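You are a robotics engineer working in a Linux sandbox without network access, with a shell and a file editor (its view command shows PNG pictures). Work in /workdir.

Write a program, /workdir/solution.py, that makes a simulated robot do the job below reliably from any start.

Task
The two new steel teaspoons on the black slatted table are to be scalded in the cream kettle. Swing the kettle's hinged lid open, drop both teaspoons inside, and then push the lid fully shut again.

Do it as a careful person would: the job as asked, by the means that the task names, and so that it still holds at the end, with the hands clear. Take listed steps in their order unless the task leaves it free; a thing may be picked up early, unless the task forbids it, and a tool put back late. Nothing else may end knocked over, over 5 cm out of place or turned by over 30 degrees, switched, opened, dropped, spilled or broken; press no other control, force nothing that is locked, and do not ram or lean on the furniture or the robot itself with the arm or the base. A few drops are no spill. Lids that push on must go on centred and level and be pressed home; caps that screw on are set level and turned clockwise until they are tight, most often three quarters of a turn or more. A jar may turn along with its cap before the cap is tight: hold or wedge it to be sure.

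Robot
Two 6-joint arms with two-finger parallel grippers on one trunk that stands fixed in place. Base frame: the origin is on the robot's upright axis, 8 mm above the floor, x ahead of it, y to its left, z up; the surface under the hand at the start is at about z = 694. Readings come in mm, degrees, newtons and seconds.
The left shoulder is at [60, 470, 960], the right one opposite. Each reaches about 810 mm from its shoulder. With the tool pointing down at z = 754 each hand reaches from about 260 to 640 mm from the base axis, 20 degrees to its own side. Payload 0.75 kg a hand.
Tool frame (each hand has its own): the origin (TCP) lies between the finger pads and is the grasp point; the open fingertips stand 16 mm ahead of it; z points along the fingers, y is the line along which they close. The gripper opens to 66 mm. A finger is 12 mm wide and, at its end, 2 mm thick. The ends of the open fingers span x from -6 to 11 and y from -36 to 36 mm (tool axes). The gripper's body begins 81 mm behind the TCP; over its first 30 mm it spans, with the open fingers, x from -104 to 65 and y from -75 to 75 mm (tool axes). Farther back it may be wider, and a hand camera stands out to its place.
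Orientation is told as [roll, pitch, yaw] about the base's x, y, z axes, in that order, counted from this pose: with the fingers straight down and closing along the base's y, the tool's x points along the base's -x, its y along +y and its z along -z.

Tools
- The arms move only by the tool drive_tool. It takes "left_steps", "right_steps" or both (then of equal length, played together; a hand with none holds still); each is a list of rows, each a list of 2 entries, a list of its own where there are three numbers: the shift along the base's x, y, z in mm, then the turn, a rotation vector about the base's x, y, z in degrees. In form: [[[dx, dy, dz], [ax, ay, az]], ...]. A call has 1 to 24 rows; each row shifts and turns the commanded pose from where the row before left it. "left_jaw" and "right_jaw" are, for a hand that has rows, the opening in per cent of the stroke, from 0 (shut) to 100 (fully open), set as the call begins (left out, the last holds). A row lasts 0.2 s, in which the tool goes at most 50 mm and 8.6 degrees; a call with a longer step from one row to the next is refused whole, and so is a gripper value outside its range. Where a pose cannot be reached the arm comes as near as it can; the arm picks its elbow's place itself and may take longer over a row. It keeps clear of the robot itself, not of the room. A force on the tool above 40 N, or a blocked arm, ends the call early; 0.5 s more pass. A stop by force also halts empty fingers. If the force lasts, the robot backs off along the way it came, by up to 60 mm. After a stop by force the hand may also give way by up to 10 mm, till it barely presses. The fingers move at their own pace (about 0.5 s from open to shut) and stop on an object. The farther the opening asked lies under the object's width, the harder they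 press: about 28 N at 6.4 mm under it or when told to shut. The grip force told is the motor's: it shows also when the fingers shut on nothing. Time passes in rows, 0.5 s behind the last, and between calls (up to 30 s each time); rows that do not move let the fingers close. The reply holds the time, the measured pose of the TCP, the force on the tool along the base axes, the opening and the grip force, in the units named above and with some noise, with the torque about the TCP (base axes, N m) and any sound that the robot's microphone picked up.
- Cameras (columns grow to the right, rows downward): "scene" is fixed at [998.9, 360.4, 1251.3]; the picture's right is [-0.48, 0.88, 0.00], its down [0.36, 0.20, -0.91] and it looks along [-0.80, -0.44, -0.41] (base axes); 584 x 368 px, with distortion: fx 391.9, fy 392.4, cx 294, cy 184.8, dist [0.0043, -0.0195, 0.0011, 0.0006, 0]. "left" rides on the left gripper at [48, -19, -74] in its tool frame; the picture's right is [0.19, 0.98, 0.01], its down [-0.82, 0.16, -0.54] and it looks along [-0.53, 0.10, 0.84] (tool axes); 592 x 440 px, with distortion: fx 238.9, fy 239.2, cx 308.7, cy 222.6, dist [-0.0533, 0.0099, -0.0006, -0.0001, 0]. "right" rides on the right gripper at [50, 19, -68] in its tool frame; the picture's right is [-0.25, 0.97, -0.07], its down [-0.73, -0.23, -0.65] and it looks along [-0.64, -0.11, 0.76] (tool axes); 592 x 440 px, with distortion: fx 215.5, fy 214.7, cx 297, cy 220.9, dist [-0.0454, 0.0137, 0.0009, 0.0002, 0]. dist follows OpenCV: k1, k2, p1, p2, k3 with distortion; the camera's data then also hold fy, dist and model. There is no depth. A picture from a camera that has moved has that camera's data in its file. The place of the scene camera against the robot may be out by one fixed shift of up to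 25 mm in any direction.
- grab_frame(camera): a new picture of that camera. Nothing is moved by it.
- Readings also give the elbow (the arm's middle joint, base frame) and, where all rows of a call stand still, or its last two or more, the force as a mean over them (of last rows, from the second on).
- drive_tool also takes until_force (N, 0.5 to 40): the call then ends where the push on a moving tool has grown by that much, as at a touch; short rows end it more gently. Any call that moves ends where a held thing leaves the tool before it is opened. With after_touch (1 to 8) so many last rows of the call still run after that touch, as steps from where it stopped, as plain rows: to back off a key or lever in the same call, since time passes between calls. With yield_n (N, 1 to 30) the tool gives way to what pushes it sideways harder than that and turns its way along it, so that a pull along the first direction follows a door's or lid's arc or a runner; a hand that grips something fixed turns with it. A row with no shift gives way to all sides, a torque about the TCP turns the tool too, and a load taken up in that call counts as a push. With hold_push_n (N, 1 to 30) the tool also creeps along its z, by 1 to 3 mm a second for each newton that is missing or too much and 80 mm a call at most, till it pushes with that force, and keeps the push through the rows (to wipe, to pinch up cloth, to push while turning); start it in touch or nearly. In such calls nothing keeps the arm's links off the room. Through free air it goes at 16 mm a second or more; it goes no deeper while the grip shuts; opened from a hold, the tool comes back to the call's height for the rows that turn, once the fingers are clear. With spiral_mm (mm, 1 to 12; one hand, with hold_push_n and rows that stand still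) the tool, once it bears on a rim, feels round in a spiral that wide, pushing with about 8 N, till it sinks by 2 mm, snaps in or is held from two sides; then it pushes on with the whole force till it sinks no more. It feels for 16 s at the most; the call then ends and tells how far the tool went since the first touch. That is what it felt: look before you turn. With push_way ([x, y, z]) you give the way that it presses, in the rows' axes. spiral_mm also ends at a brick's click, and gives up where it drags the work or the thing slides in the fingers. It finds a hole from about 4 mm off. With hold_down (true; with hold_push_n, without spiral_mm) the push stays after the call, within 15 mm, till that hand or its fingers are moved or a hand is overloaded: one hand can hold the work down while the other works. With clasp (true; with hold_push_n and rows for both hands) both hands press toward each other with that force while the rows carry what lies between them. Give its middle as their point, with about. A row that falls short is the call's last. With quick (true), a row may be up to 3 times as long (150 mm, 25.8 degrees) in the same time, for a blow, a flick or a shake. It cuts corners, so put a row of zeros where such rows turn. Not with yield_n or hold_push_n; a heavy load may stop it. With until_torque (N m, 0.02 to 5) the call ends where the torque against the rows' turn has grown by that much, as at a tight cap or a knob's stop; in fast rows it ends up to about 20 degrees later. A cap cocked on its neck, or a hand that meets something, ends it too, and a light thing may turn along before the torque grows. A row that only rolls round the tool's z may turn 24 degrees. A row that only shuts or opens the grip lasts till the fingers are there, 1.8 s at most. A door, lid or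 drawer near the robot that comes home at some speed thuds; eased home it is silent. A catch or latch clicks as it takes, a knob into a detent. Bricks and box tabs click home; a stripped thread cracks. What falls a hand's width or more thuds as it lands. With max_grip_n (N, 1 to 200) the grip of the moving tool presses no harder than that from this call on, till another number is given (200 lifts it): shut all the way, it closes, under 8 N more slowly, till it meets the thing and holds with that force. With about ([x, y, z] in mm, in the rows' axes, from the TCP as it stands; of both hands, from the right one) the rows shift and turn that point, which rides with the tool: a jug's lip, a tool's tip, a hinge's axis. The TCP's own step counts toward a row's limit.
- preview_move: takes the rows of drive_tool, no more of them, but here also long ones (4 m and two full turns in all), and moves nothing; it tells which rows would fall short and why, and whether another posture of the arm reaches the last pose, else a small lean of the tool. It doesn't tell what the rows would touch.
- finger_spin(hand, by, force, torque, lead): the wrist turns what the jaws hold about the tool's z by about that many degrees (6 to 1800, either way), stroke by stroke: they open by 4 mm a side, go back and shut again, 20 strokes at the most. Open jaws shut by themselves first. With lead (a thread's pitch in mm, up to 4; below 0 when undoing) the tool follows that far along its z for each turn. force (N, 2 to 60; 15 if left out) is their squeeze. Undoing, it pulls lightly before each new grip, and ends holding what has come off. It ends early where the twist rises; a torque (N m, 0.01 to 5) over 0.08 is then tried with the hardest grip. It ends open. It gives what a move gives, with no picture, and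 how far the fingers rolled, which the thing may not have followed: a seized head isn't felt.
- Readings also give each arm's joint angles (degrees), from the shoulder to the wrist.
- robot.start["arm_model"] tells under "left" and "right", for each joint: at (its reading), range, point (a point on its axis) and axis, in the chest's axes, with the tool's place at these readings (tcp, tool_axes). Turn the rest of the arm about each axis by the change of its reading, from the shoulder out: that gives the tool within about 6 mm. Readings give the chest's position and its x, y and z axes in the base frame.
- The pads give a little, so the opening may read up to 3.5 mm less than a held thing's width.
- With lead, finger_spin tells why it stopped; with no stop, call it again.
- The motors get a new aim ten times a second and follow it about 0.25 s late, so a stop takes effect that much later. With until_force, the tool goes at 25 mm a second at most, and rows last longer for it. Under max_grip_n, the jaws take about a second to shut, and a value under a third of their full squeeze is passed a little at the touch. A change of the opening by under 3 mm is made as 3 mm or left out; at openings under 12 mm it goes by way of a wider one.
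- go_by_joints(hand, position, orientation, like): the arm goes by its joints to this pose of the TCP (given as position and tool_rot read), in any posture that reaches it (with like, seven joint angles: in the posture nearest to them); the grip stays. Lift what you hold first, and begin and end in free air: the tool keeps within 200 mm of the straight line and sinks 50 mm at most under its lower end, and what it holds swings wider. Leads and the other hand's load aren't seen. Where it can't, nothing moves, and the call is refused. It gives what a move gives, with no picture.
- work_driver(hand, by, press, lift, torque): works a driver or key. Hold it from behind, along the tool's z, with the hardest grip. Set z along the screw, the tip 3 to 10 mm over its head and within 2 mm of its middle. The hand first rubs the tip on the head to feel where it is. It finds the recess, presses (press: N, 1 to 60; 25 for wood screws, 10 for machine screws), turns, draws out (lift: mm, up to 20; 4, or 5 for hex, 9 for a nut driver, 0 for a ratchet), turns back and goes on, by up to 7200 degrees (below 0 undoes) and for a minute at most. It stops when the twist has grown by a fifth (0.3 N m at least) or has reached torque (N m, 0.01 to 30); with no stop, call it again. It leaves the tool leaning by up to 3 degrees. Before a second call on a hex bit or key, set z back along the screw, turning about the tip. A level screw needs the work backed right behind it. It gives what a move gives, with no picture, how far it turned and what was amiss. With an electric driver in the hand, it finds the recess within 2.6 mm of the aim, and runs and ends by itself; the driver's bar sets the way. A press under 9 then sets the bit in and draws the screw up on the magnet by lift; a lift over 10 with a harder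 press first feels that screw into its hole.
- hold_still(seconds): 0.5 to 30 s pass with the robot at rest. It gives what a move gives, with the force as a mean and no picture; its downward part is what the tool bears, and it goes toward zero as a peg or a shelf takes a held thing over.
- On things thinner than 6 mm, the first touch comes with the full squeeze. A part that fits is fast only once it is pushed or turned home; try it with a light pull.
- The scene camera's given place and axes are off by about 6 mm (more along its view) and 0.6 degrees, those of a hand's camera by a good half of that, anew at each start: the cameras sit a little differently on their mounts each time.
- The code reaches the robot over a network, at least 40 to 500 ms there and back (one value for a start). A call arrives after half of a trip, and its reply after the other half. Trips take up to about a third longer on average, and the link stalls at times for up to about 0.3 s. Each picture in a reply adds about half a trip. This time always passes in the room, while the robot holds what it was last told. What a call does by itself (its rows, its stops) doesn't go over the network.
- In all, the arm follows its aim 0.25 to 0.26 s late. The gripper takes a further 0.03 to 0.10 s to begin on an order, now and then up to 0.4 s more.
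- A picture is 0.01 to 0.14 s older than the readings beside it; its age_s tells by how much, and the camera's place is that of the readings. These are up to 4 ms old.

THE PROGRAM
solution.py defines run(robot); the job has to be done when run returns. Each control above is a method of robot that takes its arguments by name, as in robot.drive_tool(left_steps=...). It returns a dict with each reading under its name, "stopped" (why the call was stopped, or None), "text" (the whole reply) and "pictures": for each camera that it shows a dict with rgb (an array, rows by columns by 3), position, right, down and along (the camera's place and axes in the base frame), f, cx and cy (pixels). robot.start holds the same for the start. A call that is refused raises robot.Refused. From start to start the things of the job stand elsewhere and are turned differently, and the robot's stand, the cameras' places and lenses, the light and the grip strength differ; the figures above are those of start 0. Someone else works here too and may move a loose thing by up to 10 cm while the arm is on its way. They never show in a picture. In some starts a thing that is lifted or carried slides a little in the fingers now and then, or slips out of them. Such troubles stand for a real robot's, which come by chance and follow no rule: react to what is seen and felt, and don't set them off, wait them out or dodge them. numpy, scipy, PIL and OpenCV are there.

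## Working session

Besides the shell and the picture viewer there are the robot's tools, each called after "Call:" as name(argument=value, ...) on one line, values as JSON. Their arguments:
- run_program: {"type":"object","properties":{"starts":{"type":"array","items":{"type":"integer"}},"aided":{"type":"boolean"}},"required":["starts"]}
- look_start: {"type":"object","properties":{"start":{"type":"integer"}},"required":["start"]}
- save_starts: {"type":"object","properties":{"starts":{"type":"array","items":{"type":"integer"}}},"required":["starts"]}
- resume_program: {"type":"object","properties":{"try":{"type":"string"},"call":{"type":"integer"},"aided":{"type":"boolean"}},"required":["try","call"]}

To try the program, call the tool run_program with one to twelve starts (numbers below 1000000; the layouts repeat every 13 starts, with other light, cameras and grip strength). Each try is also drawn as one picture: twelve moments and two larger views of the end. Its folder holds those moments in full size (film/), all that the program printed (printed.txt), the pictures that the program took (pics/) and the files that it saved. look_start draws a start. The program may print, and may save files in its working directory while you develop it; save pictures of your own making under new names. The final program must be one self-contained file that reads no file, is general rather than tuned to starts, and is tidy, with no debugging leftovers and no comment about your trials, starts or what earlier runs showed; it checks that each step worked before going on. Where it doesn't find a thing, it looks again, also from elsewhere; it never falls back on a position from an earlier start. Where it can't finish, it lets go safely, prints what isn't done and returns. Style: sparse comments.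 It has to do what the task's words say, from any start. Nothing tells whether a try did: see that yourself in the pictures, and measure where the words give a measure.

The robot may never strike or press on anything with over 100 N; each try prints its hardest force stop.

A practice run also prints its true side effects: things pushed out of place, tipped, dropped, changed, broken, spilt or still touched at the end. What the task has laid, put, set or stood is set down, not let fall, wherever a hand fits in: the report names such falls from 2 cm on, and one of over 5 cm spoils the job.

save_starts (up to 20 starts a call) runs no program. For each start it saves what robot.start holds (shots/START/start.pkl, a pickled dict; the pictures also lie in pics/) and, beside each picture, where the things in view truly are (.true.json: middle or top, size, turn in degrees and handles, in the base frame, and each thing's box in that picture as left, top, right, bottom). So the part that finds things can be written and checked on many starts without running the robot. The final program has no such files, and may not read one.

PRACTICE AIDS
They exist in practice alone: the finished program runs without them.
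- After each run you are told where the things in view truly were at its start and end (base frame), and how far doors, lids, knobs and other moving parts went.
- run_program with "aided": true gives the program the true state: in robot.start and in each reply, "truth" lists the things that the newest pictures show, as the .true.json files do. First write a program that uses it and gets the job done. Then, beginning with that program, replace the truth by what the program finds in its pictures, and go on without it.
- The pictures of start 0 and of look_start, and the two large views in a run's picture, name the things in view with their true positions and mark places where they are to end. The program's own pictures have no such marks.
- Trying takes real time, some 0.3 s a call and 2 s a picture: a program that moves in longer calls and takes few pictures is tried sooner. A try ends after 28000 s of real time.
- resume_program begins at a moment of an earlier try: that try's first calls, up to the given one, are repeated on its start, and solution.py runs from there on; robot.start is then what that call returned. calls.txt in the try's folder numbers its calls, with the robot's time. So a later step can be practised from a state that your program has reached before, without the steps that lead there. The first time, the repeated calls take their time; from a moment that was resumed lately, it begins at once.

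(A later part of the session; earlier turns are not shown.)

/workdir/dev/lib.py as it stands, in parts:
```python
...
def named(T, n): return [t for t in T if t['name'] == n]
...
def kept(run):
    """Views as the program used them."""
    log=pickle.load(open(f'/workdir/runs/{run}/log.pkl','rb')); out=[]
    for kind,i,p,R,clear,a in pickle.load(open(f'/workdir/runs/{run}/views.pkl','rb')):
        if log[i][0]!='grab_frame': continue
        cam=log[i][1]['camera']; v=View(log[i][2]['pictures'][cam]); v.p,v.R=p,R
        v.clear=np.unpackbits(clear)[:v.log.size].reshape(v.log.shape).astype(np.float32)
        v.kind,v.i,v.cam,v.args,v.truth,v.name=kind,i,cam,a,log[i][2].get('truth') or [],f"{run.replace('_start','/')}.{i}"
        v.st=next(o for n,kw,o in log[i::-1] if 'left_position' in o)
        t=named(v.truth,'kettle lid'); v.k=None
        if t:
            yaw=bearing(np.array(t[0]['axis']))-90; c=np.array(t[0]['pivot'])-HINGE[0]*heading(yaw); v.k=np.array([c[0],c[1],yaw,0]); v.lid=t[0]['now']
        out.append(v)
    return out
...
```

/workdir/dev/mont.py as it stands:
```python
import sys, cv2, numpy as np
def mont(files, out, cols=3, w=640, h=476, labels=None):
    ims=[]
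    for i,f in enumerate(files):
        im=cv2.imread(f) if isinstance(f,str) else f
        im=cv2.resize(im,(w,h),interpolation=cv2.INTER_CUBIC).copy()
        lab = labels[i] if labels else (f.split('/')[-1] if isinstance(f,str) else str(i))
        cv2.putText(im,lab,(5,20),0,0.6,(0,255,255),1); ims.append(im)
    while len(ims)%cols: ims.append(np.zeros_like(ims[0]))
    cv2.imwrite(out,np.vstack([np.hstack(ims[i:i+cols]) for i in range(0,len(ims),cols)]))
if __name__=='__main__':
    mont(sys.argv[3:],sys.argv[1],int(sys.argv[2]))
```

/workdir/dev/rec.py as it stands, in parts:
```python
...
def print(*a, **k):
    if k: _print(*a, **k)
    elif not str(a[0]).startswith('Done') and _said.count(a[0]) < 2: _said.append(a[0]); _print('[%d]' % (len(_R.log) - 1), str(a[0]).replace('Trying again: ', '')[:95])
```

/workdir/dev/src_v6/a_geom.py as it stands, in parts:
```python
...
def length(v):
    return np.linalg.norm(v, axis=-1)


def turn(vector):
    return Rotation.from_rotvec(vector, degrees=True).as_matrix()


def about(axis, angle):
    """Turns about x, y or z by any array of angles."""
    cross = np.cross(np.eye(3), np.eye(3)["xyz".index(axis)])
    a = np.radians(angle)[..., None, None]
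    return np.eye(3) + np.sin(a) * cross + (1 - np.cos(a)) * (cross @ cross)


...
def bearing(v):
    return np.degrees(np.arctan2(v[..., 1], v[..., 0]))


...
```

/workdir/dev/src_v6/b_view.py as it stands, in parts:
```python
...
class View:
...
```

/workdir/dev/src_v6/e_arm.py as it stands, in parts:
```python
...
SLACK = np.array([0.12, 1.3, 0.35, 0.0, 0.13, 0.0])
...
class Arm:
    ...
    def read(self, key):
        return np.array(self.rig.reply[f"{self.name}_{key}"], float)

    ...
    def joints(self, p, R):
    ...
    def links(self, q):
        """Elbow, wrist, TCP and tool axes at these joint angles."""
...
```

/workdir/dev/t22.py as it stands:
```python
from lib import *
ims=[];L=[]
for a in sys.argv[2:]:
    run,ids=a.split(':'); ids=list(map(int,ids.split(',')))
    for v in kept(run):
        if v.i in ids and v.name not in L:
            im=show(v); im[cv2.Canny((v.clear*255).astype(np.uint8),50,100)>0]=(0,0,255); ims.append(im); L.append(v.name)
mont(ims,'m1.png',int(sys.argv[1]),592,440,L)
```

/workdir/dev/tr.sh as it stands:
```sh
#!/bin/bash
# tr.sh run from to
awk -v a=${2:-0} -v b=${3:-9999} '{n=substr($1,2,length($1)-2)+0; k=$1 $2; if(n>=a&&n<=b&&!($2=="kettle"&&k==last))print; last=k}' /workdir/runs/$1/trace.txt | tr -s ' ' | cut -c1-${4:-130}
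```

View /workdir/runs/032_start84/film.png

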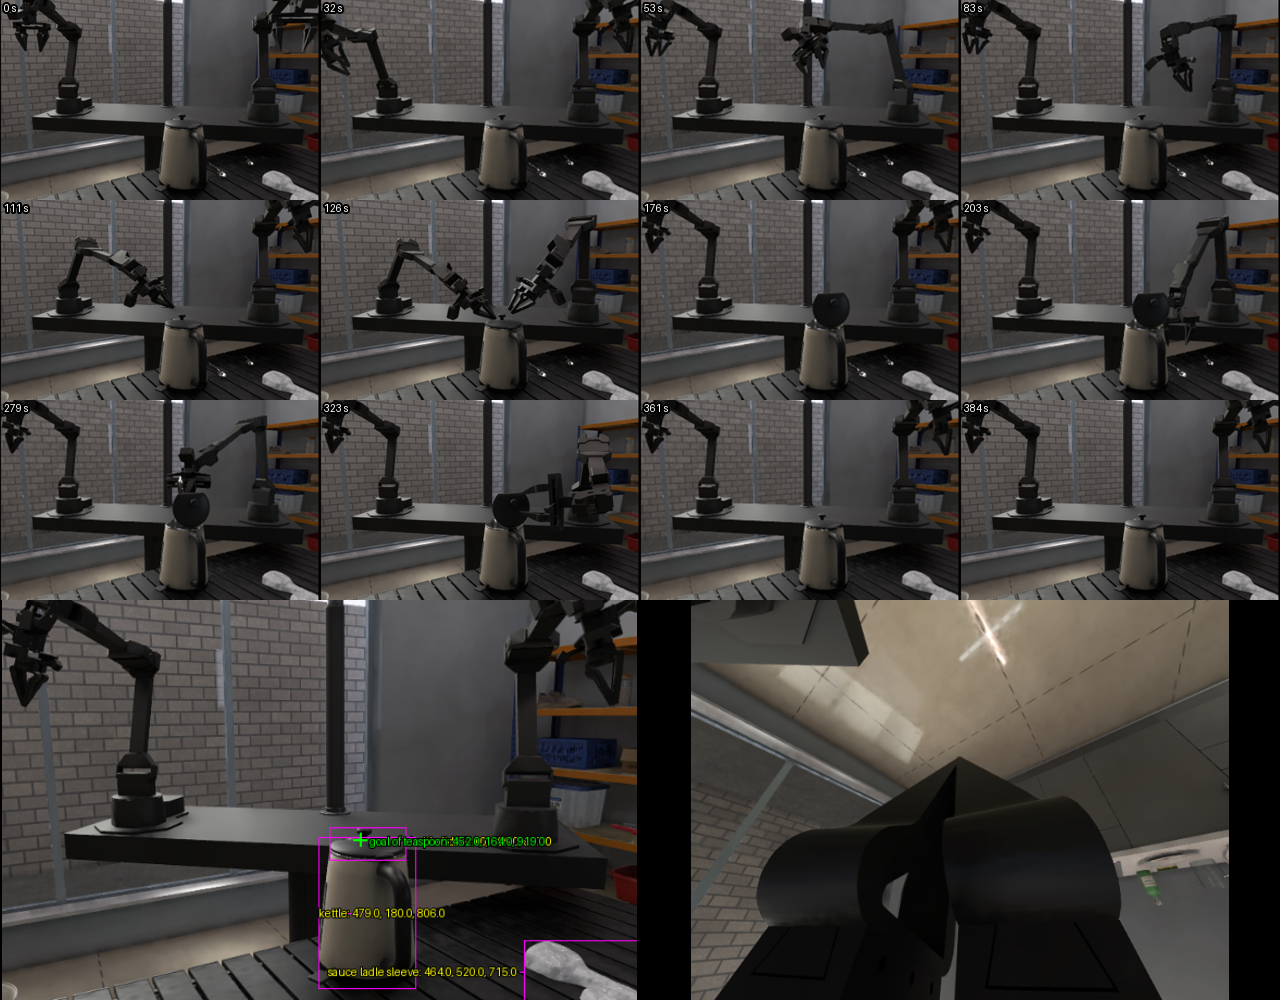

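```bash
cd /workdir/dev && python - <<'E'
from lib import *
log=pickle.load(open('/workdir/runs/032_start1052/log.pkl','rb'))
for i in list(range(124,132))+list(range(181,186)):
    n,kw,o=log[i]
    if 'left_position' in o: print(i,o['time_s'],len(kw.get('left_steps',[])),o['left_position'],o['left_tool_rot'],o['left_gripper_width'],o['left_wrist_force'],o['stopped'],o.get('heard'),[(t['centre'],t.get('tilt'),t.get('now')) for t in o['truth'] if t['name'] in('kettle','kettle lid')])
print([(i,t['tilt']) for i,(n,kw,o) in enumerate(log) for t in named(o.get('truth') or [],'kettle') if t['tilt']>1])
# all slips: time since grip
for d in sorted(glob.glob('/workdir/runs/02[1-6]_*')+glob.glob('/workdir/runs/03*')):
    log=pickle.load(open(d+'/log.pkl','rb'))
    for i,(n,kw,o) in enumerate(log):
        if 'left the tool' in str(o.get('stopped')):
            h='left' if 'left hand' in o['stopped'] else 'right'
            print(os.path.basename(d)[:3],os.path.basename(d)[9:],o['stopped'][11:18],'z',int(o[h+'_position'][2]-700),'w',log[i-1][2].get(h+'_gripper_width'),end=' | ')
E
```

```text
124 288.4 24 [532.6, -42.2, 1050.6] [52.1, 63.1, -139.2] 5.8 [-3.5, 5.1, -4.9] None None [([415.0, -235.0, 953.0], None, 82.0), ([416.0, -214.0, 795.0], 0, None)]
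125 291.6 12 [411.4, -158.3, 989.3] [-7.6, 76.6, 143.6] 5.8 [-2.9, 5.9, 2.6] None None [([415.0, -235.0, 953.0], None, 82.0), ([416.0, -214.0, 795.0], 0, None)]
127 294.0 2 [407.9, -152.6, 993.9] [-5.5, 79.1, 144.9] 5.8 [7.5, -24.7, -5.7] None None [([415.0, -235.0, 953.0], None, 82.0), ([416.0, -214.0, 795.0], 0, None)]
128 295.1 2 [406.5, -151.6, 996.1] [-6.1, 80.0, 144.1] 5.8 [9.4, -22.0, -5.9] None None [([415.0, -235.0, 953.0], None, 82.0), ([416.0, -214.0, 795.0], 0, None)]
129 297.7 9 [402.6, -149.3, 938.6] [-3.2, 80.1, 147.5] 5.8 [1.5, -0.3, 5.1] None None [([415.0, -235.0, 953.0], None, 82.0), ([416.0, -214.0, 795.0], 0, None)]
130 298.9 2 [407.8, -151.7, 939.0] [-4.7, 80.2, 145.7] 5.8 [-7.9, 17.5, 4.6] None None [([415.0, -235.0, 953.0], None, 82.0), ([416.0, -214.0, 795.0], 0, None)]
131 301.1 4 [407.9, -151.7, 937.9] [-4.9, 80.0, 145.4] 45.4 [1.0, -2.1, -0.8] None thud [([415.0, -235.0, 953.0], None, 82.0), ([416.0, -214.0, 795.0], 0, None)]
181 445.1 5 [334.4, 174.8, 714.5] [1.4, 0.8, 25.1] 27.8 [-4.4, 6.4, 6.3] None None [([415.0, -235.0, 953.0], None, 82.0), ([416.0, -214.0, 795.0], 0, None)]
182 446.9 4 [334.8, 174.4, 714.5] [1.2, 0.7, 25.1] 5.8 [-2.5, 2.7, 6.4] None None [([415.0, -235.0, 953.0], None, 82.0), ([416.0, -214.0, 795.0], 0, None)]
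183 449.9 11 [336.9, 173.3, 797.7] [1.1, 0.6, 25.3] 5.8 [-1.1, 0.0, -8.9] None None [([415.0, -235.0, 953.0], None, 82.0), ([416.0, -214.0, 795.0], 0, None)]
184 456.8 24 [409.5, -157.8, 967.2] [6.8, -78.9, -37.4] 0.0 [0.5, -3.5, -1.2] stopped in row 24 (left hand): the held thing left the tool; the commanded pose is now the measured one thud [([415.0, -235.0, 953.0], None, 82.0), ([416.0, -214.0, 795.0], 0, None)]
185 462.4 24 [479.9, 460.2, 1129.4] [-4.5, -42.3, 60.9] 0.0 [14.3, -5.0, 4.9] None None [([415.0, -235.0, 953.0], None, 82.0), ([416.0, -214.0, 795.0], 0, None)]
[(97, 6), (98, 6), (238, 2)]
021 28 row 11  z 95 w 6.0 | 021 29 row 6 ( z 60 w 5.8 | 022 35 row 7 ( z 62 w 5.5 | 022 35 row 8 ( z 62 w 5.8 | 022 35 row 11  z 93 w 5.2 | 022 40 row 8 ( z 272 w 22.4 | 022 42 row 8 ( z 73 w 5.7 | 024 53 row 6 ( z 67 w 5.7 | 024 53 row 6 ( z 68 w 5.9 | 024 55 row 6 ( z 61 w 5.5 | 024 56 row 8 ( z 70 w 5.7 | 025 62 row 5 ( z 61 w 6.5 | 025 65 row 5 ( z 182 w 5.7 | 025 65 row 5 ( z 60 w 5.3 | 026 78 row 9 ( z 87 w 5.6 | 026 83 row 1 ( z 253 w 18.7 | 026 83 row 5 ( z 61 w 5.8 | 026 83 row 5 ( z 62 w 6.0 | 032 1030 row 6 ( z 69 w 5.7 | 032 1032 row 6 ( z 72 w 6.0 | 032 1042 row 6 ( z 61 w 5.8 | 032 1052 row 7 ( z 63 w 5.8 | 032 1052 row 24  z 267 w 5.8 | 
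```

```bash
cd /workdir/dev && cat > t69.py <<'E'
from lib import *
class R_: pass
X=[];Y=[];E=[];P=[]
for d in sorted(glob.glob('/workdir/runs/026_*')+glob.glob('/workdir/runs/032_*')):
    log=pickle.load(open(d+'/log.pkl','rb')); D={x[0]:x for x in pickle.load(open(d+'/drives.pkl','rb'))}
    rig=R_(); rig.robot=R_(); rig.robot.start=rig.reply=log[0][2]
    for h in('left','right'):
        rig.reply=log[0][2]; a=Arm(rig,h,700.); p,R=a.told; qc=a.q; x=np.zeros(6)
        for i,(n,kw,o) in enumerate(log):
            if h+'_steps' not in kw or 'left_position' not in o: continue
            rig.reply=o
            for s,r in kw[h+'_steps']:
                p=p+s; R=turn(r)@R; q2=a.joints(p-a.origin,R); x=np.clip(x+q2-qc,-SLACK,SLACK); qc=q2
            if o['stopped']: p,R=a.told; qc=a.q; x*=0
            elif 'commanded' in o['text'] or 'short' in o['text']: print(d,i,o['text'][:200])
            if i in D and D[i][2]>=28:
                X.append(a.q); Y.append(a.q-(qc-x)); E.append(D[i][8]); P.append(a.p-a.links(qc-x)[2])
X,Y,E,P=map(np.array,(X,Y,E,P))
print(np.percentile(Y,[1,10,50,90,99],axis=0)); print(np.percentile(length(E),[50,90,99]),np.percentile(length(P),[50,90,99])); print(np.percentile(P,[1,10,50,90,99],axis=0))
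E
python t69.py | tail -30
```

```text
[[-1.49 -0.99 -3.81 -3.11 -1.68 -2.71]
 [-0.54 -0.66 -1.58 -1.41 -0.6  -1.04]
 [ 0.06  0.23 -0.24 -0.06  0.29  0.01]
 [ 0.65  1.51  1.13  1.26  1.73  1.32]
 [ 1.16  2.64  2.82  2.47  4.26  3.08]]
[12.6  19.23 25.75] [ 7.4  13.6  19.88]
[[ -6.86  -5.1  -18.58]
 [ -3.43  -2.43 -12.79]
 [ -0.94   0.28  -3.39]
 [  2.27   3.22   6.4 ]
 [  5.05   7.79  11.83]]
```

Call:
run_program(starts=[85,86,87,88,89,90,91,92,93,94,95,97], aided=true)

```text
start 85: the program ran to its end; ended at 495 s after 206 calls; force stops 0; side effects: none; picture: runs/033_start85/film.png
truly, at the start (base frame, mm): kettle lid middle [401.0, -64.0, 907.0], turned to -0.0 degrees (shut 0.0, open 82.0); teaspoon middle [297.0, 100.0, 716.0], turned -11.0 degrees; kettle middle [375.0, -54.0, 807.0], turned 160.0 degrees; teaspoon middle [419.0, 200.0, 716.0], turned -106.0 degrees; kettle switch middle [385.0, 45.0, 731.0], turned to -0.0 degrees (shut 0.0, open 14.0)
truly, at the end (base frame, mm): kettle lid middle [403.0, -71.0, 907.0], turned to -0.0 degrees (shut 0.0, open 82.0); teaspoon middle [435.0, -61.0, 789.0], turned 18.0 degrees; kettle middle [377.0, -60.0, 807.0], turned 159.0 degrees; paper cup middle [379.0, -671.0, 765.0], turned -67.0 degrees
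truly, parts that move: kettle lid turns from 0 (shut) to 82 (open) degrees: -0 at the start, -0 to 82 on the way, -0 at the end; kettle switch turns from 0 (shut) to 14 (open) degrees: -0 at the start, -0 to -0 on the way, 0 at the end
[107] stopped in row 10 (left hand): the held thing left the tool

start 86: the program ran to its end; ended at 523 s after 221 calls; force stops 0; side effects: none; picture: runs/033_start86/film.png
truly, at the start (base frame, mm): kettle lid middle [544.0, -94.0, 892.0], turned to -0.0 degrees (shut 0.0, open 82.0); teaspoon middle [391.0, 62.0, 700.0], turned -35.0 degrees; kettle middle [530.0, -118.0, 791.0], turned -118.0 degrees; teaspoon middle [431.0, 274.0, 700.0], turned 73.0 degrees; kettle switch middle [434.0, -94.0, 715.0], turned to -0.0 degrees (shut 0.0, open 14.0)
truly, at the end (base frame, mm): kettle lid middle [541.0, -99.0, 892.0], turned to -0.0 degrees (shut 0.0, open 82.0); kettle middle [528.0, -124.0, 791.0], turned -118.0 degrees; paper cup middle [490.0, -551.0, 749.0], turned -88.0 degrees
truly, parts that move: kettle lid turns from 0 (shut) to 82 (open) degrees: -0 at the start, -0 to 81.9 on the way, -0 at the end; kettle switch turns from 0 (shut) to 14 (open) degrees: -0 at the start, -0 to -0 on the way, 0 at the end

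start 87: the program ran to its end; ended at 571 s after 239 calls; force stops 0; side effects: none; picture: runs/033_start87/film.png
truly, at the start (base frame, mm): kettle lid middle [354.0, -170.0, 909.0], turned to -0.0 degrees (shut 0.0, open 82.0); teaspoon middle [399.0, 3.0, 717.0], turned 18.0 degrees; kettle middle [380.0, -179.0, 808.0], turned -18.0 degrees; teaspoon middle [376.0, 108.0, 717.0], turned -37.0 degrees; kettle switch middle [374.0, -278.0, 732.0], turned to -0.0 degrees (shut 0.0, open 14.0)
truly, at the end (base frame, mm): kettle lid middle [353.0, -162.0, 909.0], turned to -0.0 degrees (shut 0.0, open 82.0); teaspoon middle [369.0, -165.0, 782.0], turned 175.0 degrees; kettle middle [381.0, -168.0, 808.0], turned -10.0 degrees; paper cup middle [408.0, -679.0, 767.0], turned -45.0 degrees
truly, parts that move: kettle lid turns from 0 (shut) to 82 (open) degrees: -0 at the start, -0 to 81.9 on the way, -0 at the end; kettle switch turns from 0 (shut) to 14 (open) degrees: -0 at the start, -0 to -0 on the way, 0 at the end
[119] stopped in row 11 (left hand): the held thing left the tool
[138] the fingers missed the teaspoon

start 88: the program ran to its end; ended at 510 s after 230 calls; force stops 0; side effects: none; picture: runs/033_start88/film.png
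truly, at the start (base frame, mm): kettle lid middle [450.0, -201.0, 891.0], turned to -0.0 degrees (shut 0.0, open 82.0); teaspoon middle [370.0, 98.0, 699.0], turned 104.0 degrees; kettle middle [454.0, -174.0, 790.0], turned 82.0 degrees; teaspoon middle [421.0, 276.0, 699.0], turned -101.0 degrees; kettle switch middle [553.0, -163.0, 714.0], turned to -0.0 degrees (shut 0.0, open 14.0)
truly, at the end (base frame, mm): kettle lid middle [447.0, -203.0, 891.0], turned to -0.0 degrees (shut 0.0, open 82.0); kettle middle [452.0, -175.0, 790.0], turned 80.0 degrees; teaspoon middle [460.0, -209.0, 714.0], turned -116.0 degrees; paper cup middle [471.0, -645.0, 748.0], turned -94.0 degrees
truly, parts that move: kettle lid turns from 0 (shut) to 82 (open) degrees: -0 at the start, -0 to 81.8 on the way, -0 at the end; kettle switch turns from 0 (shut) to 14 (open) degrees: -0 at the start, -0 to -0 on the way, 0 at the end

start 89: the program ran to its end; ended at 636 s after 301 calls; force stops 0; side effects: none; picture: runs/033_start89/film.png
truly, at the start (base frame, mm): kettle lid middle [418.0, -245.0, 894.0], turned to -0.0 degrees (shut 0.0, open 82.0); teaspoon middle [388.0, 4.0, 702.0], turned 156.0 degrees; kettle middle [390.0, -247.0, 793.0], turned -176.0 degrees; teaspoon middle [508.0, 23.0, 702.0], turned -98.0 degrees; kettle switch middle [360.0, -152.0, 717.0], turned to -0.0 degrees (shut 0.0, open 14.0)
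truly, at the end (base frame, mm): kettle lid middle [413.0, -246.0, 894.0], turned to -0.0 degrees (shut 0.0, open 82.0); teaspoon middle [424.0, -248.0, 716.0], turned -118.0 degrees; kettle middle [385.0, -247.0, 793.0], turned -178.0 degrees; paper cup middle [465.0, -685.0, 751.0], turned -73.0 degrees
truly, parts that move: kettle lid turns from 0 (shut) to 82 (open) degrees: -0 at the start, -0 to 82 on the way, -0 at the end; kettle switch turns from 0 (shut) to 14 (open) degrees: -0 at the start, -0 to -0 on the way, 0 at the end
[162] the fingers missed the teaspoon
[184] stopped in row 6 (left hand): the held thing left the tool
[248] the lid has not clicked home

start 90: the program ran to its end; ended at 448 s after 184 calls; force stops 0; side effects: none; picture: runs/033_start90/film.png
truly, at the start (base frame, mm): kettle lid middle [409.0, -189.0, 902.0], turned to -0.0 degrees (shut 0.0, open 82.0); teaspoon middle [392.0, 54.0, 710.0], turned -32.0 degrees; kettle middle [409.0, -217.0, 801.0], turned -89.0 degrees; teaspoon middle [353.0, 177.0, 710.0], turned 26.0 degrees; kettle switch middle [313.0, -242.0, 725.0], turned to -0.0 degrees (shut 0.0, open 14.0)
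truly, at the end (base frame, mm): kettle lid middle [409.0, -188.0, 902.0], turned to -0.0 degrees (shut 0.0, open 82.0); kettle middle [411.0, -216.0, 801.0], turned -86.0 degrees; teaspoon middle [409.0, -180.0, 724.0], turned -35.0 degrees; paper cup middle [375.0, -591.0, 759.0], turned -105.0 degrees
truly, parts that move: kettle lid turns from 0 (shut) to 82 (open) degrees: -0 at the start, -0 to 82 on the way, -0 at the end; kettle switch turns from 0 (shut) to 14 (open) degrees: -0 at the start, -0 to -0 on the way, 0 at the end

start 91: the program ran to its end; ended at 702 s after 241 calls; force stops 0; side effects: none; picture: runs/033_start91/film.png
truly, at the start (base frame, mm): kettle lid middle [456.0, -113.0, 902.0], turned to -0.0 degrees (shut 0.0, open 82.0); teaspoon middle [457.0, 121.0, 710.0], turned 3.0 degrees; kettle middle [441.0, -90.0, 801.0], turned 123.0 degrees; teaspoon middle [328.0, 269.0, 710.0], turned 35.0 degrees; paper cup middle [473.0, -597.0, 759.0], turned -87.0 degrees
truly, at the end (base frame, mm): kettle lid middle [453.0, -110.0, 902.0], turned to -0.0 degrees (shut 0.0, open 82.0); kettle middle [439.0, -86.0, 801.0], turned 119.0 degrees; paper cup middle [473.0, -597.0, 759.0], turned -87.0 degrees
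truly, parts that move: kettle lid turns from 0 (shut) to 82 (open) degrees: -0 at the start, -0 to 82 on the way, -0 at the end; kettle switch turns from 0 (shut) to 14 (open) degrees: -0 at the start, -0 to -0 on the way, 0 at the end
[151] stopped in row 6 (left hand): the held thing left the tool

start 92: the program ran to its end; ended at 628 s after 313 calls; force stops 0; side effects: none; picture: runs/033_start92/film.png
truly, at the start (base frame, mm): kettle lid middle [367.0, -168.0, 900.0], turned to -0.0 degrees (shut 0.0, open 82.0); teaspoon middle [359.0, 71.0, 708.0], turned -68.0 degrees; kettle middle [391.0, -154.0, 799.0], turned 32.0 degrees; teaspoon middle [365.0, 280.0, 708.0], turned -1.0 degrees; kettle switch middle [462.0, -223.0, 723.0], turned to -0.0 degrees (shut 0.0, open 14.0)
truly, at the end (base frame, mm): kettle lid middle [359.0, -168.0, 900.0], turned to -0.0 degrees (shut 0.0, open 82.0); kettle middle [383.0, -155.0, 799.0], turned 30.0 degrees; paper cup middle [494.0, -580.0, 757.0], turned -51.0 degrees
truly, parts that move: kettle lid turns from 0 (shut) to 82 (open) degrees: -0 at the start, -0 to 82 on the way, -0 at the end; kettle switch turns from 0 (shut) to 14 (open) degrees: -0 at the start, -0 to -0 on the way, 0 at the end
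[189] the lid did not stay open

start 93: the program ran to its end; ended at 537 s after 238 calls; force stops 0; side effects: none; picture: runs/033_start93/film.png
truly, at the start (base frame, mm): kettle lid middle [501.0, -285.0, 900.0], turned to -0.0 degrees (shut 0.0, open 82.0); teaspoon middle [417.0, -25.0, 708.0], turned 49.0 degrees; kettle middle [509.0, -258.0, 799.0], turned 75.0 degrees; teaspoon middle [414.0, 162.0, 708.0], turned -50.0 degrees
truly, at the end (base frame, mm): kettle lid middle [501.0, -288.0, 900.0], turned to -0.0 degrees (shut 0.0, open 82.0); teaspoon middle [497.0, -299.0, 722.0], turned -36.0 degrees; kettle middle [510.0, -262.0, 799.0], turned 73.0 degrees; teaspoon middle [505.0, -295.0, 723.0], turned 31.0 degrees; paper cup middle [408.0, -734.0, 757.0], turned -71.0 degrees
truly, parts that move: kettle lid turns from 0 (shut) to 82 (open) degrees: -0 at the start, -0 to 82 on the way, -0 at the end; kettle switch turns from 0 (shut) to 14 (open) degrees: -0 at the start, -0 to -0 on the way, 0 at the end

start 94: the program ran to its end; ended at 529 s after 241 calls; force stops 0; side effects: none; picture: runs/033_start94/film.png
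truly, at the start (base frame, mm): kettle lid middle [485.0, -35.0, 895.0], turned to -0.0 degrees (shut 0.0, open 82.0); teaspoon middle [382.0, 188.0, 703.0], turned -56.0 degrees; kettle middle [478.0, -62.0, 794.0], turned -104.0 degrees; teaspoon middle [306.0, 234.0, 703.0], turned -86.0 degrees; kettle switch middle [378.0, -62.0, 718.0], turned to -0.0 degrees (shut 0.0, open 14.0); paper cup middle [571.0, -572.0, 753.0], turned -92.0 degrees
truly, at the end (base frame, mm): kettle lid middle [518.0, 5.0, 895.0], turned to -0.0 degrees (shut 0.0, open 82.0); teaspoon middle [531.0, 15.0, 718.0], turned 119.0 degrees; kettle middle [517.0, -23.0, 794.0], turned -90.0 degrees; teaspoon middle [509.0, -4.0, 760.0], turned 101.0 degrees
truly, parts that move: kettle lid turns from 0 (shut) to 82 (open) degrees: -0 at the start, -0 to 82 on the way, -0 at the end; kettle switch turns from 0 (shut) to 14 (open) degrees: -0 at the start, -0 to -0 on the way, 0 at the end
[46] the kettle has moved
[131] stopped in row 12 (left hand): the held thing left the tool
[170] stopped in row 7 (left hand): the held thing left the tool

start 95: the program ran to its end; ended at 522 s after 230 calls; force stops 0; side effects: none; picture: runs/033_start95/film.png
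truly, at the start (base frame, mm): kettle lid middle [496.0, -257.0, 901.0], turned to -0.0 degrees (shut 0.0, open 82.0); teaspoon middle [365.0, 91.0, 710.0], turned -18.0 degrees; kettle middle [493.0, -229.0, 801.0], turned 97.0 degrees; teaspoon middle [452.0, 241.0, 710.0], turned 119.0 degrees
truly, at the end (base frame, mm): kettle lid middle [497.0, -260.0, 901.0], turned to -0.0 degrees (shut 0.0, open 82.0); teaspoon middle [515.0, -263.0, 732.0], turned -79.0 degrees; kettle middle [494.0, -232.0, 801.0], turned 97.0 degrees; paper cup middle [391.0, -663.0, 759.0], turned -108.0 degrees
truly, parts that move: kettle lid turns from 0 (shut) to 82 (open) degrees: -0 at the start, -0 to 82 on the way, -0 at the end; kettle switch turns from 0 (shut) to 14 (open) degrees: -0 at the start, -0 to -0 on the way, 0 at the end

start 97: the program ran to its end; ended at 611 s after 225 calls; force stops 0; side effects: teaspoon was dropped, not set down; picture: runs/033_start97/film.png
truly, at the start (base frame, mm): kettle lid middle [437.0, -203.0, 892.0], turned to -0.0 degrees (shut 0.0, open 82.0); teaspoon middle [435.0, -49.0, 700.0], turned -26.0 degrees; kettle middle [465.0, -210.0, 791.0], turned -14.0 degrees; teaspoon middle [437.0, 118.0, 700.0], turned -42.0 degrees
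truly, at the end (base frame, mm): kettle lid middle [438.0, -205.0, 892.0], turned to -0.0 degrees (shut 0.0, open 82.0); kettle middle [465.0, -213.0, 791.0], turned -16.0 degrees; paper cup middle [446.0, -738.0, 750.0], turned -118.0 degrees
truly, parts that move: kettle lid turns from 0 (shut) to 82 (open) degrees: -0 at the start, -0 to 82 on the way, -0 at the end; kettle switch turns from 0 (shut) to 14 (open) degrees: -0 at the start, -0 to -0 on the way, 0 at the end
[112] stopped in row 15 (right hand): the held thing left the tool
```

```bash
cd /workdir/dev && python ver.py '033_*'
```

```text
033_start85 tilt 2 F 31 in 2 last outside 162 of 207 139:thud 139:drop(5.9) 163:thud 163:drop(2.1) 190:click
033_start86 tilt 2 F 34 in 2 last outside 157 of 222 136:thud 136:drop(5.6) 158:thud 158:drop(5.9) 186:click
033_start87 tilt 3 F 26 in 2 last outside 191 of 240 163:thud 163:drop(5.9) 192:thud 192:drop(1.8) 222:click
033_start88 tilt 2 F 28 in 2 last outside 163 of 231 140:thud 140:drop(5.8) 164:thud 164:drop(5.8) 194:click
033_start89 tilt 1 F 35 in 1 last outside 210 of 302 146:thud 146:drop(1.6) 211:thud 211:drop(5.2) 266:click
033_start90 tilt 3 F 30 in 2 last outside 145 of 185 122:thud 122:drop(5.7) 146:thud 146:drop(6.0) 172:click
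033_start91 tilt 2 F 38 in 1 last outside 182 of 242 135:thud 135:drop(1.8) 183:thud 183:drop(5.1) 209:click
033_start92 tilt 3 F 33 in 1 last outside 254 of 314 136:thud 136:drop(6.1) 255:thud 255:drop(5.8) 282:click
033_start93 tilt 1 F 29 in 2 last outside 163 of 239 143:thud 143:drop(5.7) 164:thud 164:drop(6.1) 198:click
033_start94 tilt 1 F 25 in 2 last outside 198 of 242 156:thud 156:drop(6.0) 199:thud 199:drop(5.5) 230:click
033_start95 tilt 2 F 31 in 2 last outside 166 of 231 144:thud 144:drop(5.8) 167:thud 167:drop(5.5) 197:click
033_start97 tilt 1 F 28 in 2 last outside 153 of 226 112:thud 154:thud 154:drop(5.1) 211:click
```

```bash
cd /workdir/dev && cat > t70.py <<'E'
from lib import *
log=pickle.load(open(f'/workdir/runs/{sys.argv[1]}/log.pkl','rb'))
for i in range(int(sys.argv[2]),int(sys.argv[3])+1):
    n,kw,o=log[i]
    for h in('left','right'):
        if h+'_steps' in kw: print(i,h[0],len(kw[h+'_steps']),o[h+'_position'],o[h+'_gripper_width'],o[h+'_wrist_force'],(o['stopped'] or '')[11:18],o.get('heard') or '',*[(t['name'][-3:],*map(int,t['centre']),t.get('tilt',t.get('now'))) for t in o['truth'] if t['name'] in('teaspoon','kettle lid')])
E
python t70.py 033_start97 110 113;python t70.py 033_start97 146 155; ./tr.sh 033_start97 104 112 160 | grep ">"; echo; ./tr.sh 033_start92 128 190 150 | grep -v "learn\|align"
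```

```text
110 r 11 [427.6, -50.8, 794.3] 5.5 [2.9, 2.9, -9.4]   ('lid', 486, -217, 950, 81.9) ('oon', 437, -46, 781, 12) ('oon', 437, 118, 700, 0)
111 r 24 [389.3, -122.3, 975.2] 1.6 [9.6, 18.4, -2.5]   ('lid', 486, -217, 950, 81.9) ('oon', 405, -111, 970, 134) ('oon', 437, 118, 700, 0)
112 r 16 [417.7, -194.9, 1003.7] 0.0 [0.8, -1.4, -0.9] row 15  thud ('lid', 486, -217, 950, 81.9) ('oon', 433, -208, 715, 13) ('oon', 437, 118, 700, 0)
113 r 24 [375.5, -496.8, 1097.6] 0.0 [13.8, 5.3, 6.1]   ('lid', 486, -217, 950, 81.9) ('oon', 433, -208, 715, 13) ('oon', 437, 118, 700, 0)
146 l 3 [432.7, 125.5, 729.5] 28.1 [-14.5, 11.2, 5.7]   ('lid', 486, -217, 950, 81.9) ('oon', 437, 118, 700, 0)
147 l 4 [433.4, 126.6, 711.1] 28.1 [-12.9, 11.4, 6.2]   ('lid', 486, -217, 950, 81.9) ('oon', 437, 118, 700, 0)
148 l 4 [434.1, 125.7, 710.8] 5.5 [-15.3, 12.5, 5.9]   ('lid', 486, -217, 950, 81.9) ('oon', 438, 118, 701, 1)
149 l 11 [435.3, 126.3, 792.8] 5.5 [-1.6, 1.7, -9.1]   ('lid', 486, -217, 950, 81.9) ('oon', 439, 118, 783, 1)
150 l 24 [427.6, -182.8, 967.2] 5.1 [-5.4, 10.3, 3.6]   ('lid', 486, -217, 950, 81.9) ('oon', 434, -189, 965, 76)
152 l 2 [421.3, -182.3, 977.0] 5.1 [13.7, -19.1, -8.3]   ('lid', 486, -217, 950, 81.9) ('oon', 428, -188, 975, 76)
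153 l 7 [420.0, -177.9, 935.5] 5.1 [1.8, -4.2, 3.9]   ('lid', 486, -217, 950, 81.9) ('oon', 426, -184, 932, 76)
154 l 4 [419.7, -178.0, 935.0] 46.0 [2.4, -1.8, 3.2]  thud ('lid', 486, -217, 950, 81.9) ('oon', 425, -203, 716, 17)
155 l 5 [422.3, -178.8, 975.6] 46.0 [0.3, 0.7, -7.3]   ('lid', 486, -217, 950, 81.9) ('oon', 425, -203, 716, 17)
[104] > pick right [ 0. 10. 10. 5.] [434.4 -51.3 -25. ]
[110] > deliver right
[112] > stand_back 

[131] kettle scene (0.21 [ 362.4 -141. 30. 0.8] 76.00) err [ 3. -3.7] -1.2 true lid 75.5
[133] settle left off [-0.2 -0.1 0.1] F [ 3.6 -17.6 -5.7] w 6.1
[135] settle left off [-0.3 0.7 0.2] F [-3.9 24.2 4.8] w 6.1
[137] > open_lid 
[140] kettle scene (0.22 [ 360. -145.2 29.8 -2. ] 79.00) err [ 0.7 -8. ] -1.4 true lid 75.5
[142] kettle right (0.16 [ 363. -138.2 34. -6.5] 0.00) err [ 3.7 -1. ] 2.8 true lid 75.5
[146] kettle scene (0.13 [ 362.4 -141. 30. 0.8] 0.00) err [ 3.1 -3.8] -1.2 true lid 75.5
[147] kettle right (0.05 [ 362.2 -143.3 33.5 -1. ] 0.00) err [ 2.9 -6. ] 2.3 true lid 75.5
[148] settle right off [-2.3 0.8 0.2] F [1.4 0.6 7.3] w 0.0
[149] kettle scene (0.13 [ 362.4 -141.3 30. 0.5] 0.00) err [ 3.1 -4. ] -1.2 true lid 75.5
[150] kettle right (0.03 [ 362.2 -142.5 35.5 -1.2] 0.00) err [ 2.9 -5.3] 4.3 true lid 75.5
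[154] settle right off [0.7 0.5 1.2] F [ 3.2 -1. 10.5] w 0.0
[157] press right True F [ 1.2 0.5 20.4] strained -9 tip [ 308.8 -177.6 197.1]
[157] > reach_knob left [-105. 50. 0.]
[160] kettle scene (0.10 [ 359.9 -145.5 30. 2.8] 0.00) err [ 0.4 -8. ] -1.5 true lid 2.9
[161] kettle left (0.10 [ 362.2 -139.5 31.2 -1. ] 0.00) err [ 2.7 -2. ] -0.2 true lid 2.9
[162] settle left off [ 1.8 0.3 -1.3] F [-12.1 18.1 -0.5] w 46.1
[163] kettle scene (0.13 [ 359.7 -146.3 29.8 1. ] 0.00) err [ 0.2 -8.7] -1.7 true lid 2.9
[164] kettle left (0.11 [ 361.9 -145. 31.2 -0.8] 0.00) err [ 2.4 -7.5] -0.2 true lid 2.9
[165] settle left off [0.2 0.3 0.6] F [-12.2 21.4 0. ] w 46.1
[166] pinch 22.6
[172] unlatch F [ 1.8 5. -7.4]
[173] > swing left [-105. 50. 0.] 5 18.00
[175] drive left off [ 3.8 -3.6 3.8] dq [ 0. -0. -0.3 0.3 -1.2 -0.4] lid [22.6] [1]
[177] > swing left [-105. 50. 0.] 18.00 83.00
[179] drive left off [-6.6 0.2 2.2] dq [-0.9 -0.8 1.2 -1. -1.6 0.6] lid [47.1] [0]
[180] drive left off [-4.8 1.2 0.9] dq [-0.5 -0.6 1.2 -1. -0.3 0.4] lid [70.6] [1]
[181] drive left off [ 2.5 -0.4 0.4] dq [ 0.1 -0.3 0.4 -0.3 -0.5 1.1] lid [82.0] [3]
[186] kettle scene (0.20 [ 345.4 -146.6 24.8 2.5] 0.00) err [ 0.4 -5.6] -1.8 true lid 2.9
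[189] kettle right (0.17 [ 347.1 -145.9 26.5 1.5] 0.00) err [ 2.2 -4.9] -0.1 true lid 2.9
[189] > stand_back 
[190] > open_lid 
```

```bash
cd /workdir/dev && grep "^\[14[0-4]\]" ../runs/033_start92/trace.txt | tr -s ' ' | cut -c1-150; ./tr.sh 033_start92 88 122 150 | grep -v "learn\|align\|spoons"; python t70.py 033_start92 181 185 | cut -c1-110; python t22.py 2 033_start92:142,140;  ./tr.sh 033_start89 222 268 150 | grep -v "learn\|align\|kettle"
```

```text
[140] kettle scene (0.22 [ 360. -145.2 29.8 -2. ] 79.00) err [ 0.7 -8. ] -1.4 true lid 75.5
[142] learn right [ 0.8 -0. 0.1 -2.4 -1.3 -1.7] [-0.2 -0.4 -0. ] [ 0.7 1.5 701.3] res [ 0.1 0. -0. ] -1.0
[142] kettle right (0.16 [ 363. -138.2 34. -6.5] 0.00) err [ 3.7 -1. ] 2.8 true lid 75.5
[142] kettle right (0.19 [ 359.2 -144.7 -57. -2.8] 82.00) err [-0.1 -7.5] -88.2 true lid 75.5
[142] kettle right (0.14 [ 362.9 -140. 30. 1.2] 0.00) err [ 3.6 -2.8] -1.2 true lid 75.5
[142] kettle right (0.06 [ 363.7 -140.2 -51.2 1.5] 82.00) err [ 4.4 -3. ] -82.4 true lid 75.5
[94] unlatch F [ -8. 17.2 -11.9]
[95] > swing left [ 75. -50. 0.] 5 18.00
[97] drive left off [-1. -1. 4.7] dq [-0.4 -0.5 0.2 0.5 -1.1 -0.8] lid [20.9] [1]
[99] > swing left [ 75. -50. 0.] 18.00 83.00
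[101] drive left off [-4.9 0. 2.2] dq [-0.6 -0.4 0.4 -0.3 -0.7 0. ] lid [44.7] [0]
[102] drive left off [-2.4 -0.1 1.6] dq [-0.4 -0.7 1.1 -0.9 -1. 0.1] lid [69.4] [0]
[103] drive left off [1.9 0.2 1.7] dq [ 0.1 -0.5 0.5 -0. -0.4 0.8] lid [82.0] [3]
[108] kettle scene (0.23 [ 360.2 -144.2 29.8 -1.5] 79.00) err [ 0.8 -6.9] -1.4 true lid 75.5
[111] kettle right (0.16 [ 357.9 -146.4 30.5 1.5] 0.00) err [-1.4 -9.2] -0.7 true lid 75.5
[111] > open_lid 
[113] kettle scene (0.23 [ 359.6 -145.2 29.5 -2. ] 79.00) err [ 0.3 -8. ] -1.7 true lid 75.5
[115] kettle right (0.17 [ 357.6 -146.2 30.5 1.8] 0.00) err [-1.7 -9. ] -0.7 true lid 75.5
[120] > pick left [180. 0. 0. 0.] [369.8 276.5 -1.2]
181 l 8 [422.5, -96.2, 976.3] 21.9 [-16.2, 13.4, 7.0]   ('lid', 406, -106, 958, 82.0) ('oon', 359, 71, 708, 0)
182 l 4 [422.4, -96.2, 976.1] 44.8 [-0.7, 0.1, -0.7]   ('lid', 347, -139, 903, 2.9) ('oon', 359, 71, 708, 0) (
183 l 4 [431.2, -54.0, 968.2] 44.8 [19.6, -15.9, -8.8]   ('lid', 347, -139, 903, 2.9) ('oon', 359, 71, 708, 0)
184 l 24 [405.5, 377.5, 1076.3] 44.8 [16.1, -2.6, 5.3]   ('lid', 347, -139, 903, 2.9) ('oon', 359, 71, 708, 0)
185 l 9 [326.8, 548.5, 1141.2] 44.8 [12.3, 0.2, 6.8]   ('lid', 347, -139, 903, 2.9) ('oon', 359, 71, 708, 0) (
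[223] settle right off [ 0.5 -0. -0.5] F [4.2 0.2 7.3] w 45.0
[227] settle right off [ 0.6 -0.5 -1. ] F [-5.7 0.2 -7.3] w 45.0
[228] pinch 22.6
[228] > swing right [ 90. -30. 0.] 79.00 4
[230] drive right off [-0.1 -0. 4. ] dq [-0.2 -0.3 -0.1 0.3 0.6 -0.5] lid [53.5] [0]
[231] drive right off [-2.1 0.2 1.6] dq [ 0.1 -0.1 -0.1 0.2 -0.4 -0.1] lid [26.1] [1]
[232] drive right off [-1.3 -0.9 0.9] dq [ 0. 0.2 -0.4 0.3 0.3 -0.6] lid [2.5] [1]
[240] press right True F [ 1.9 2.1 28.6] strained -18 tip [ 447. -184.2 209.8]
[248] > stand_back 
[249] > shut_lid 
[252] > reach_knob right [-180. 0. 0.]
[257] settle right off [-1.5 0.2 1.2] F [3.5 1.8 6.9] w 45.0
[260] settle right off [-0. -0.3 0.5] F [3.2 1.4 6.6] w 45.0
[266] press right True F [ 1.8 1.7 18.2] strained -15 tip [ 453.4 -185.8 205.5]Traceback (most recent call last):
  File "/workdir/dev/t22.py", line 5, in <module>
    for v in kept(run):
             ~~~~^^^^^
  File "/workdir/dev/lib.py", line 62, in kept
    v.clear=np.unpackbits(clear)[:v.log.size].reshape(v.log.shape).astype(np.float32)
            ~~~~~~~~~~~~~~~~~~~~~~~~~~~~~~~~~~~~~~~~~^^^^^^^^^^^^^
ValueError: cannot reshape array of size 214912 into shape (440,592)
```

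View /workdir/dev/m1.png

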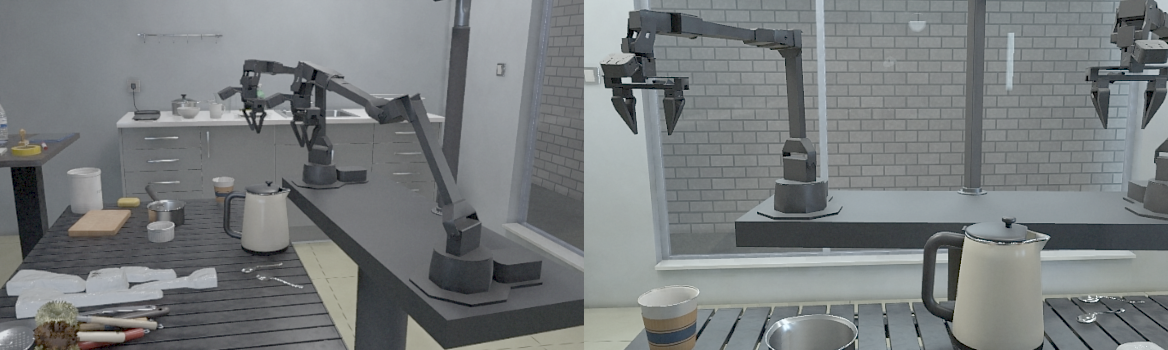

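```bash
cd /workdir/dev && python - <<'E'
s=open('lib.py').read()
s=s.replace("""        cam=log[i][1]['camera']; v=View(log[i][2]['pictures'][cam]); v.p,v.R=p,R
""","""        if len(clear)*8<220000: i=max(j for j in range(i+1) if log[j][1].get('camera')=='scene')
        cam=log[i][1]['camera']; v=View(log[i][2]['pictures'][cam]); v.p,v.R=p,R
""")
open('lib.py','w').write(s)
E
cat > t71.py <<'E'
from lib import *
import re
A=[]
for d in sorted(sum((glob.glob('/workdir/runs/'+g) for g in sys.argv[1:]),[])):
    if '025_start72' in d: continue
    log=pickle.load(open(d+'/log.pkl','rb')); L=open(d+'/trace.txt').read().split('\n')
    for j,l in enumerate(L):
        if '> swing' in l and l.endswith('83.00') and 'drive' in L[j+3]:
            i=int(L[j+3][1:].split(']')[0]); T=[log[k][2]['truth'] for k in(i-1,i,i+1,i+2)]
            lid=[named(t,'kettle lid')[0] for t in T]; k=[named(t,'kettle')[0] for t in T]
            R=about('z',bearing(np.array(lid[2]['axis']))-90)
            hold=[float(x) for x in re.findall(r'-?\d+\.',l.split('[')[2].split(']')[0])]
            off=[float(x) for x in L[j+3].split('[')[2].split(']')[0].split()]
            A.append([int(d.split('start')[1]),*hold,k[1]['tilt'],*[x['now'] for x in lid],*((np.array(lid[1]['pivot'])-lid[2]['pivot'])@R),*off])
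A=np.array(A); np.set_printoptions(precision=1); print(len(A)); print(np.percentile(A[:,4:],[0,5,25,50,75,95,100],axis=0)); print(A[(A[:,8]<79)|(A[:,4]>2)])
E
python t71.py '02[1-6]_*' '03*'
```

```text
83
[[  0.   39.4  60.6   2.9   2.9  -0.8 -15.5   0.   -6.4  -3.3  -0.1]
 [  0.   58.8  79.8  76.6  76.8   0.   -4.7   0.   -2.7  -2.6   0.4]
 [  0.   62.8  82.   81.8  81.8   0.2  -0.9   0.   -0.2  -0.9   1.7]
 [  1.   66.7  82.   81.9  81.9   3.4   0.    0.    1.   -0.3   2.4]
 [  2.   69.2  82.   81.9  81.9   6.    1.    1.    2.    0.6   3.1]
 [  3.   72.6  82.   82.   82.   10.8   2.8   1.    3.1   1.9   4.5]
 [  6.   80.4  82.   82.   82.   21.1   5.4   2.    4.3   4.4   5.2]]
[[  27.    75.   -50.     0.     3.    78.1   82.    76.2   76.2   11.2    1.9    1.    -6.4    0.3    2.4]
 [  66.    75.   -50.     0.     3.    69.5   82.    75.5   75.5   15.3    3.4    1.     4.1    0.     2.4]
 [  83.   -30.   -30.    10.     3.    61.6   82.    81.8   81.8   10.9   -1.1    0.     4.3    1.7    0.4]
 [1045.   -15.   -20.    10.     3.    68.2   82.    81.8   81.8    9.8    5.4    0.     1.4    2.1    1.2]
 [1052.   -15.   -10.     0.     6.    39.4   60.6   82.    82.    21.1   -0.9    0.     0.3    0.3    3. ]
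 [1057.   -75.   -40.     0.     3.    58.    74.7   81.8   81.8    2.5   -4.5    2.     0.2    0.8    2.9]
 [  87.   -75.   -40.     0.     3.    59.    74.4   81.9   81.9   10.   -15.5    2.    -0.3    0.2    3.1]
 [  92.    75.   -50.     0.     3.    69.4   82.    75.5   75.5    9.8   -1.2    0.     1.9    0.2    1.7]
 [  92.  -105.    50.     0.     3.    70.6   82.     2.9    2.9   14.8    2.7    0.     2.5   -0.4    0.4]
 [  92.    75.   -50.     0.     2.    69.9   82.    75.5   75.5    9.7    2.6    0.     2.4   -0.1    1.8]]
```

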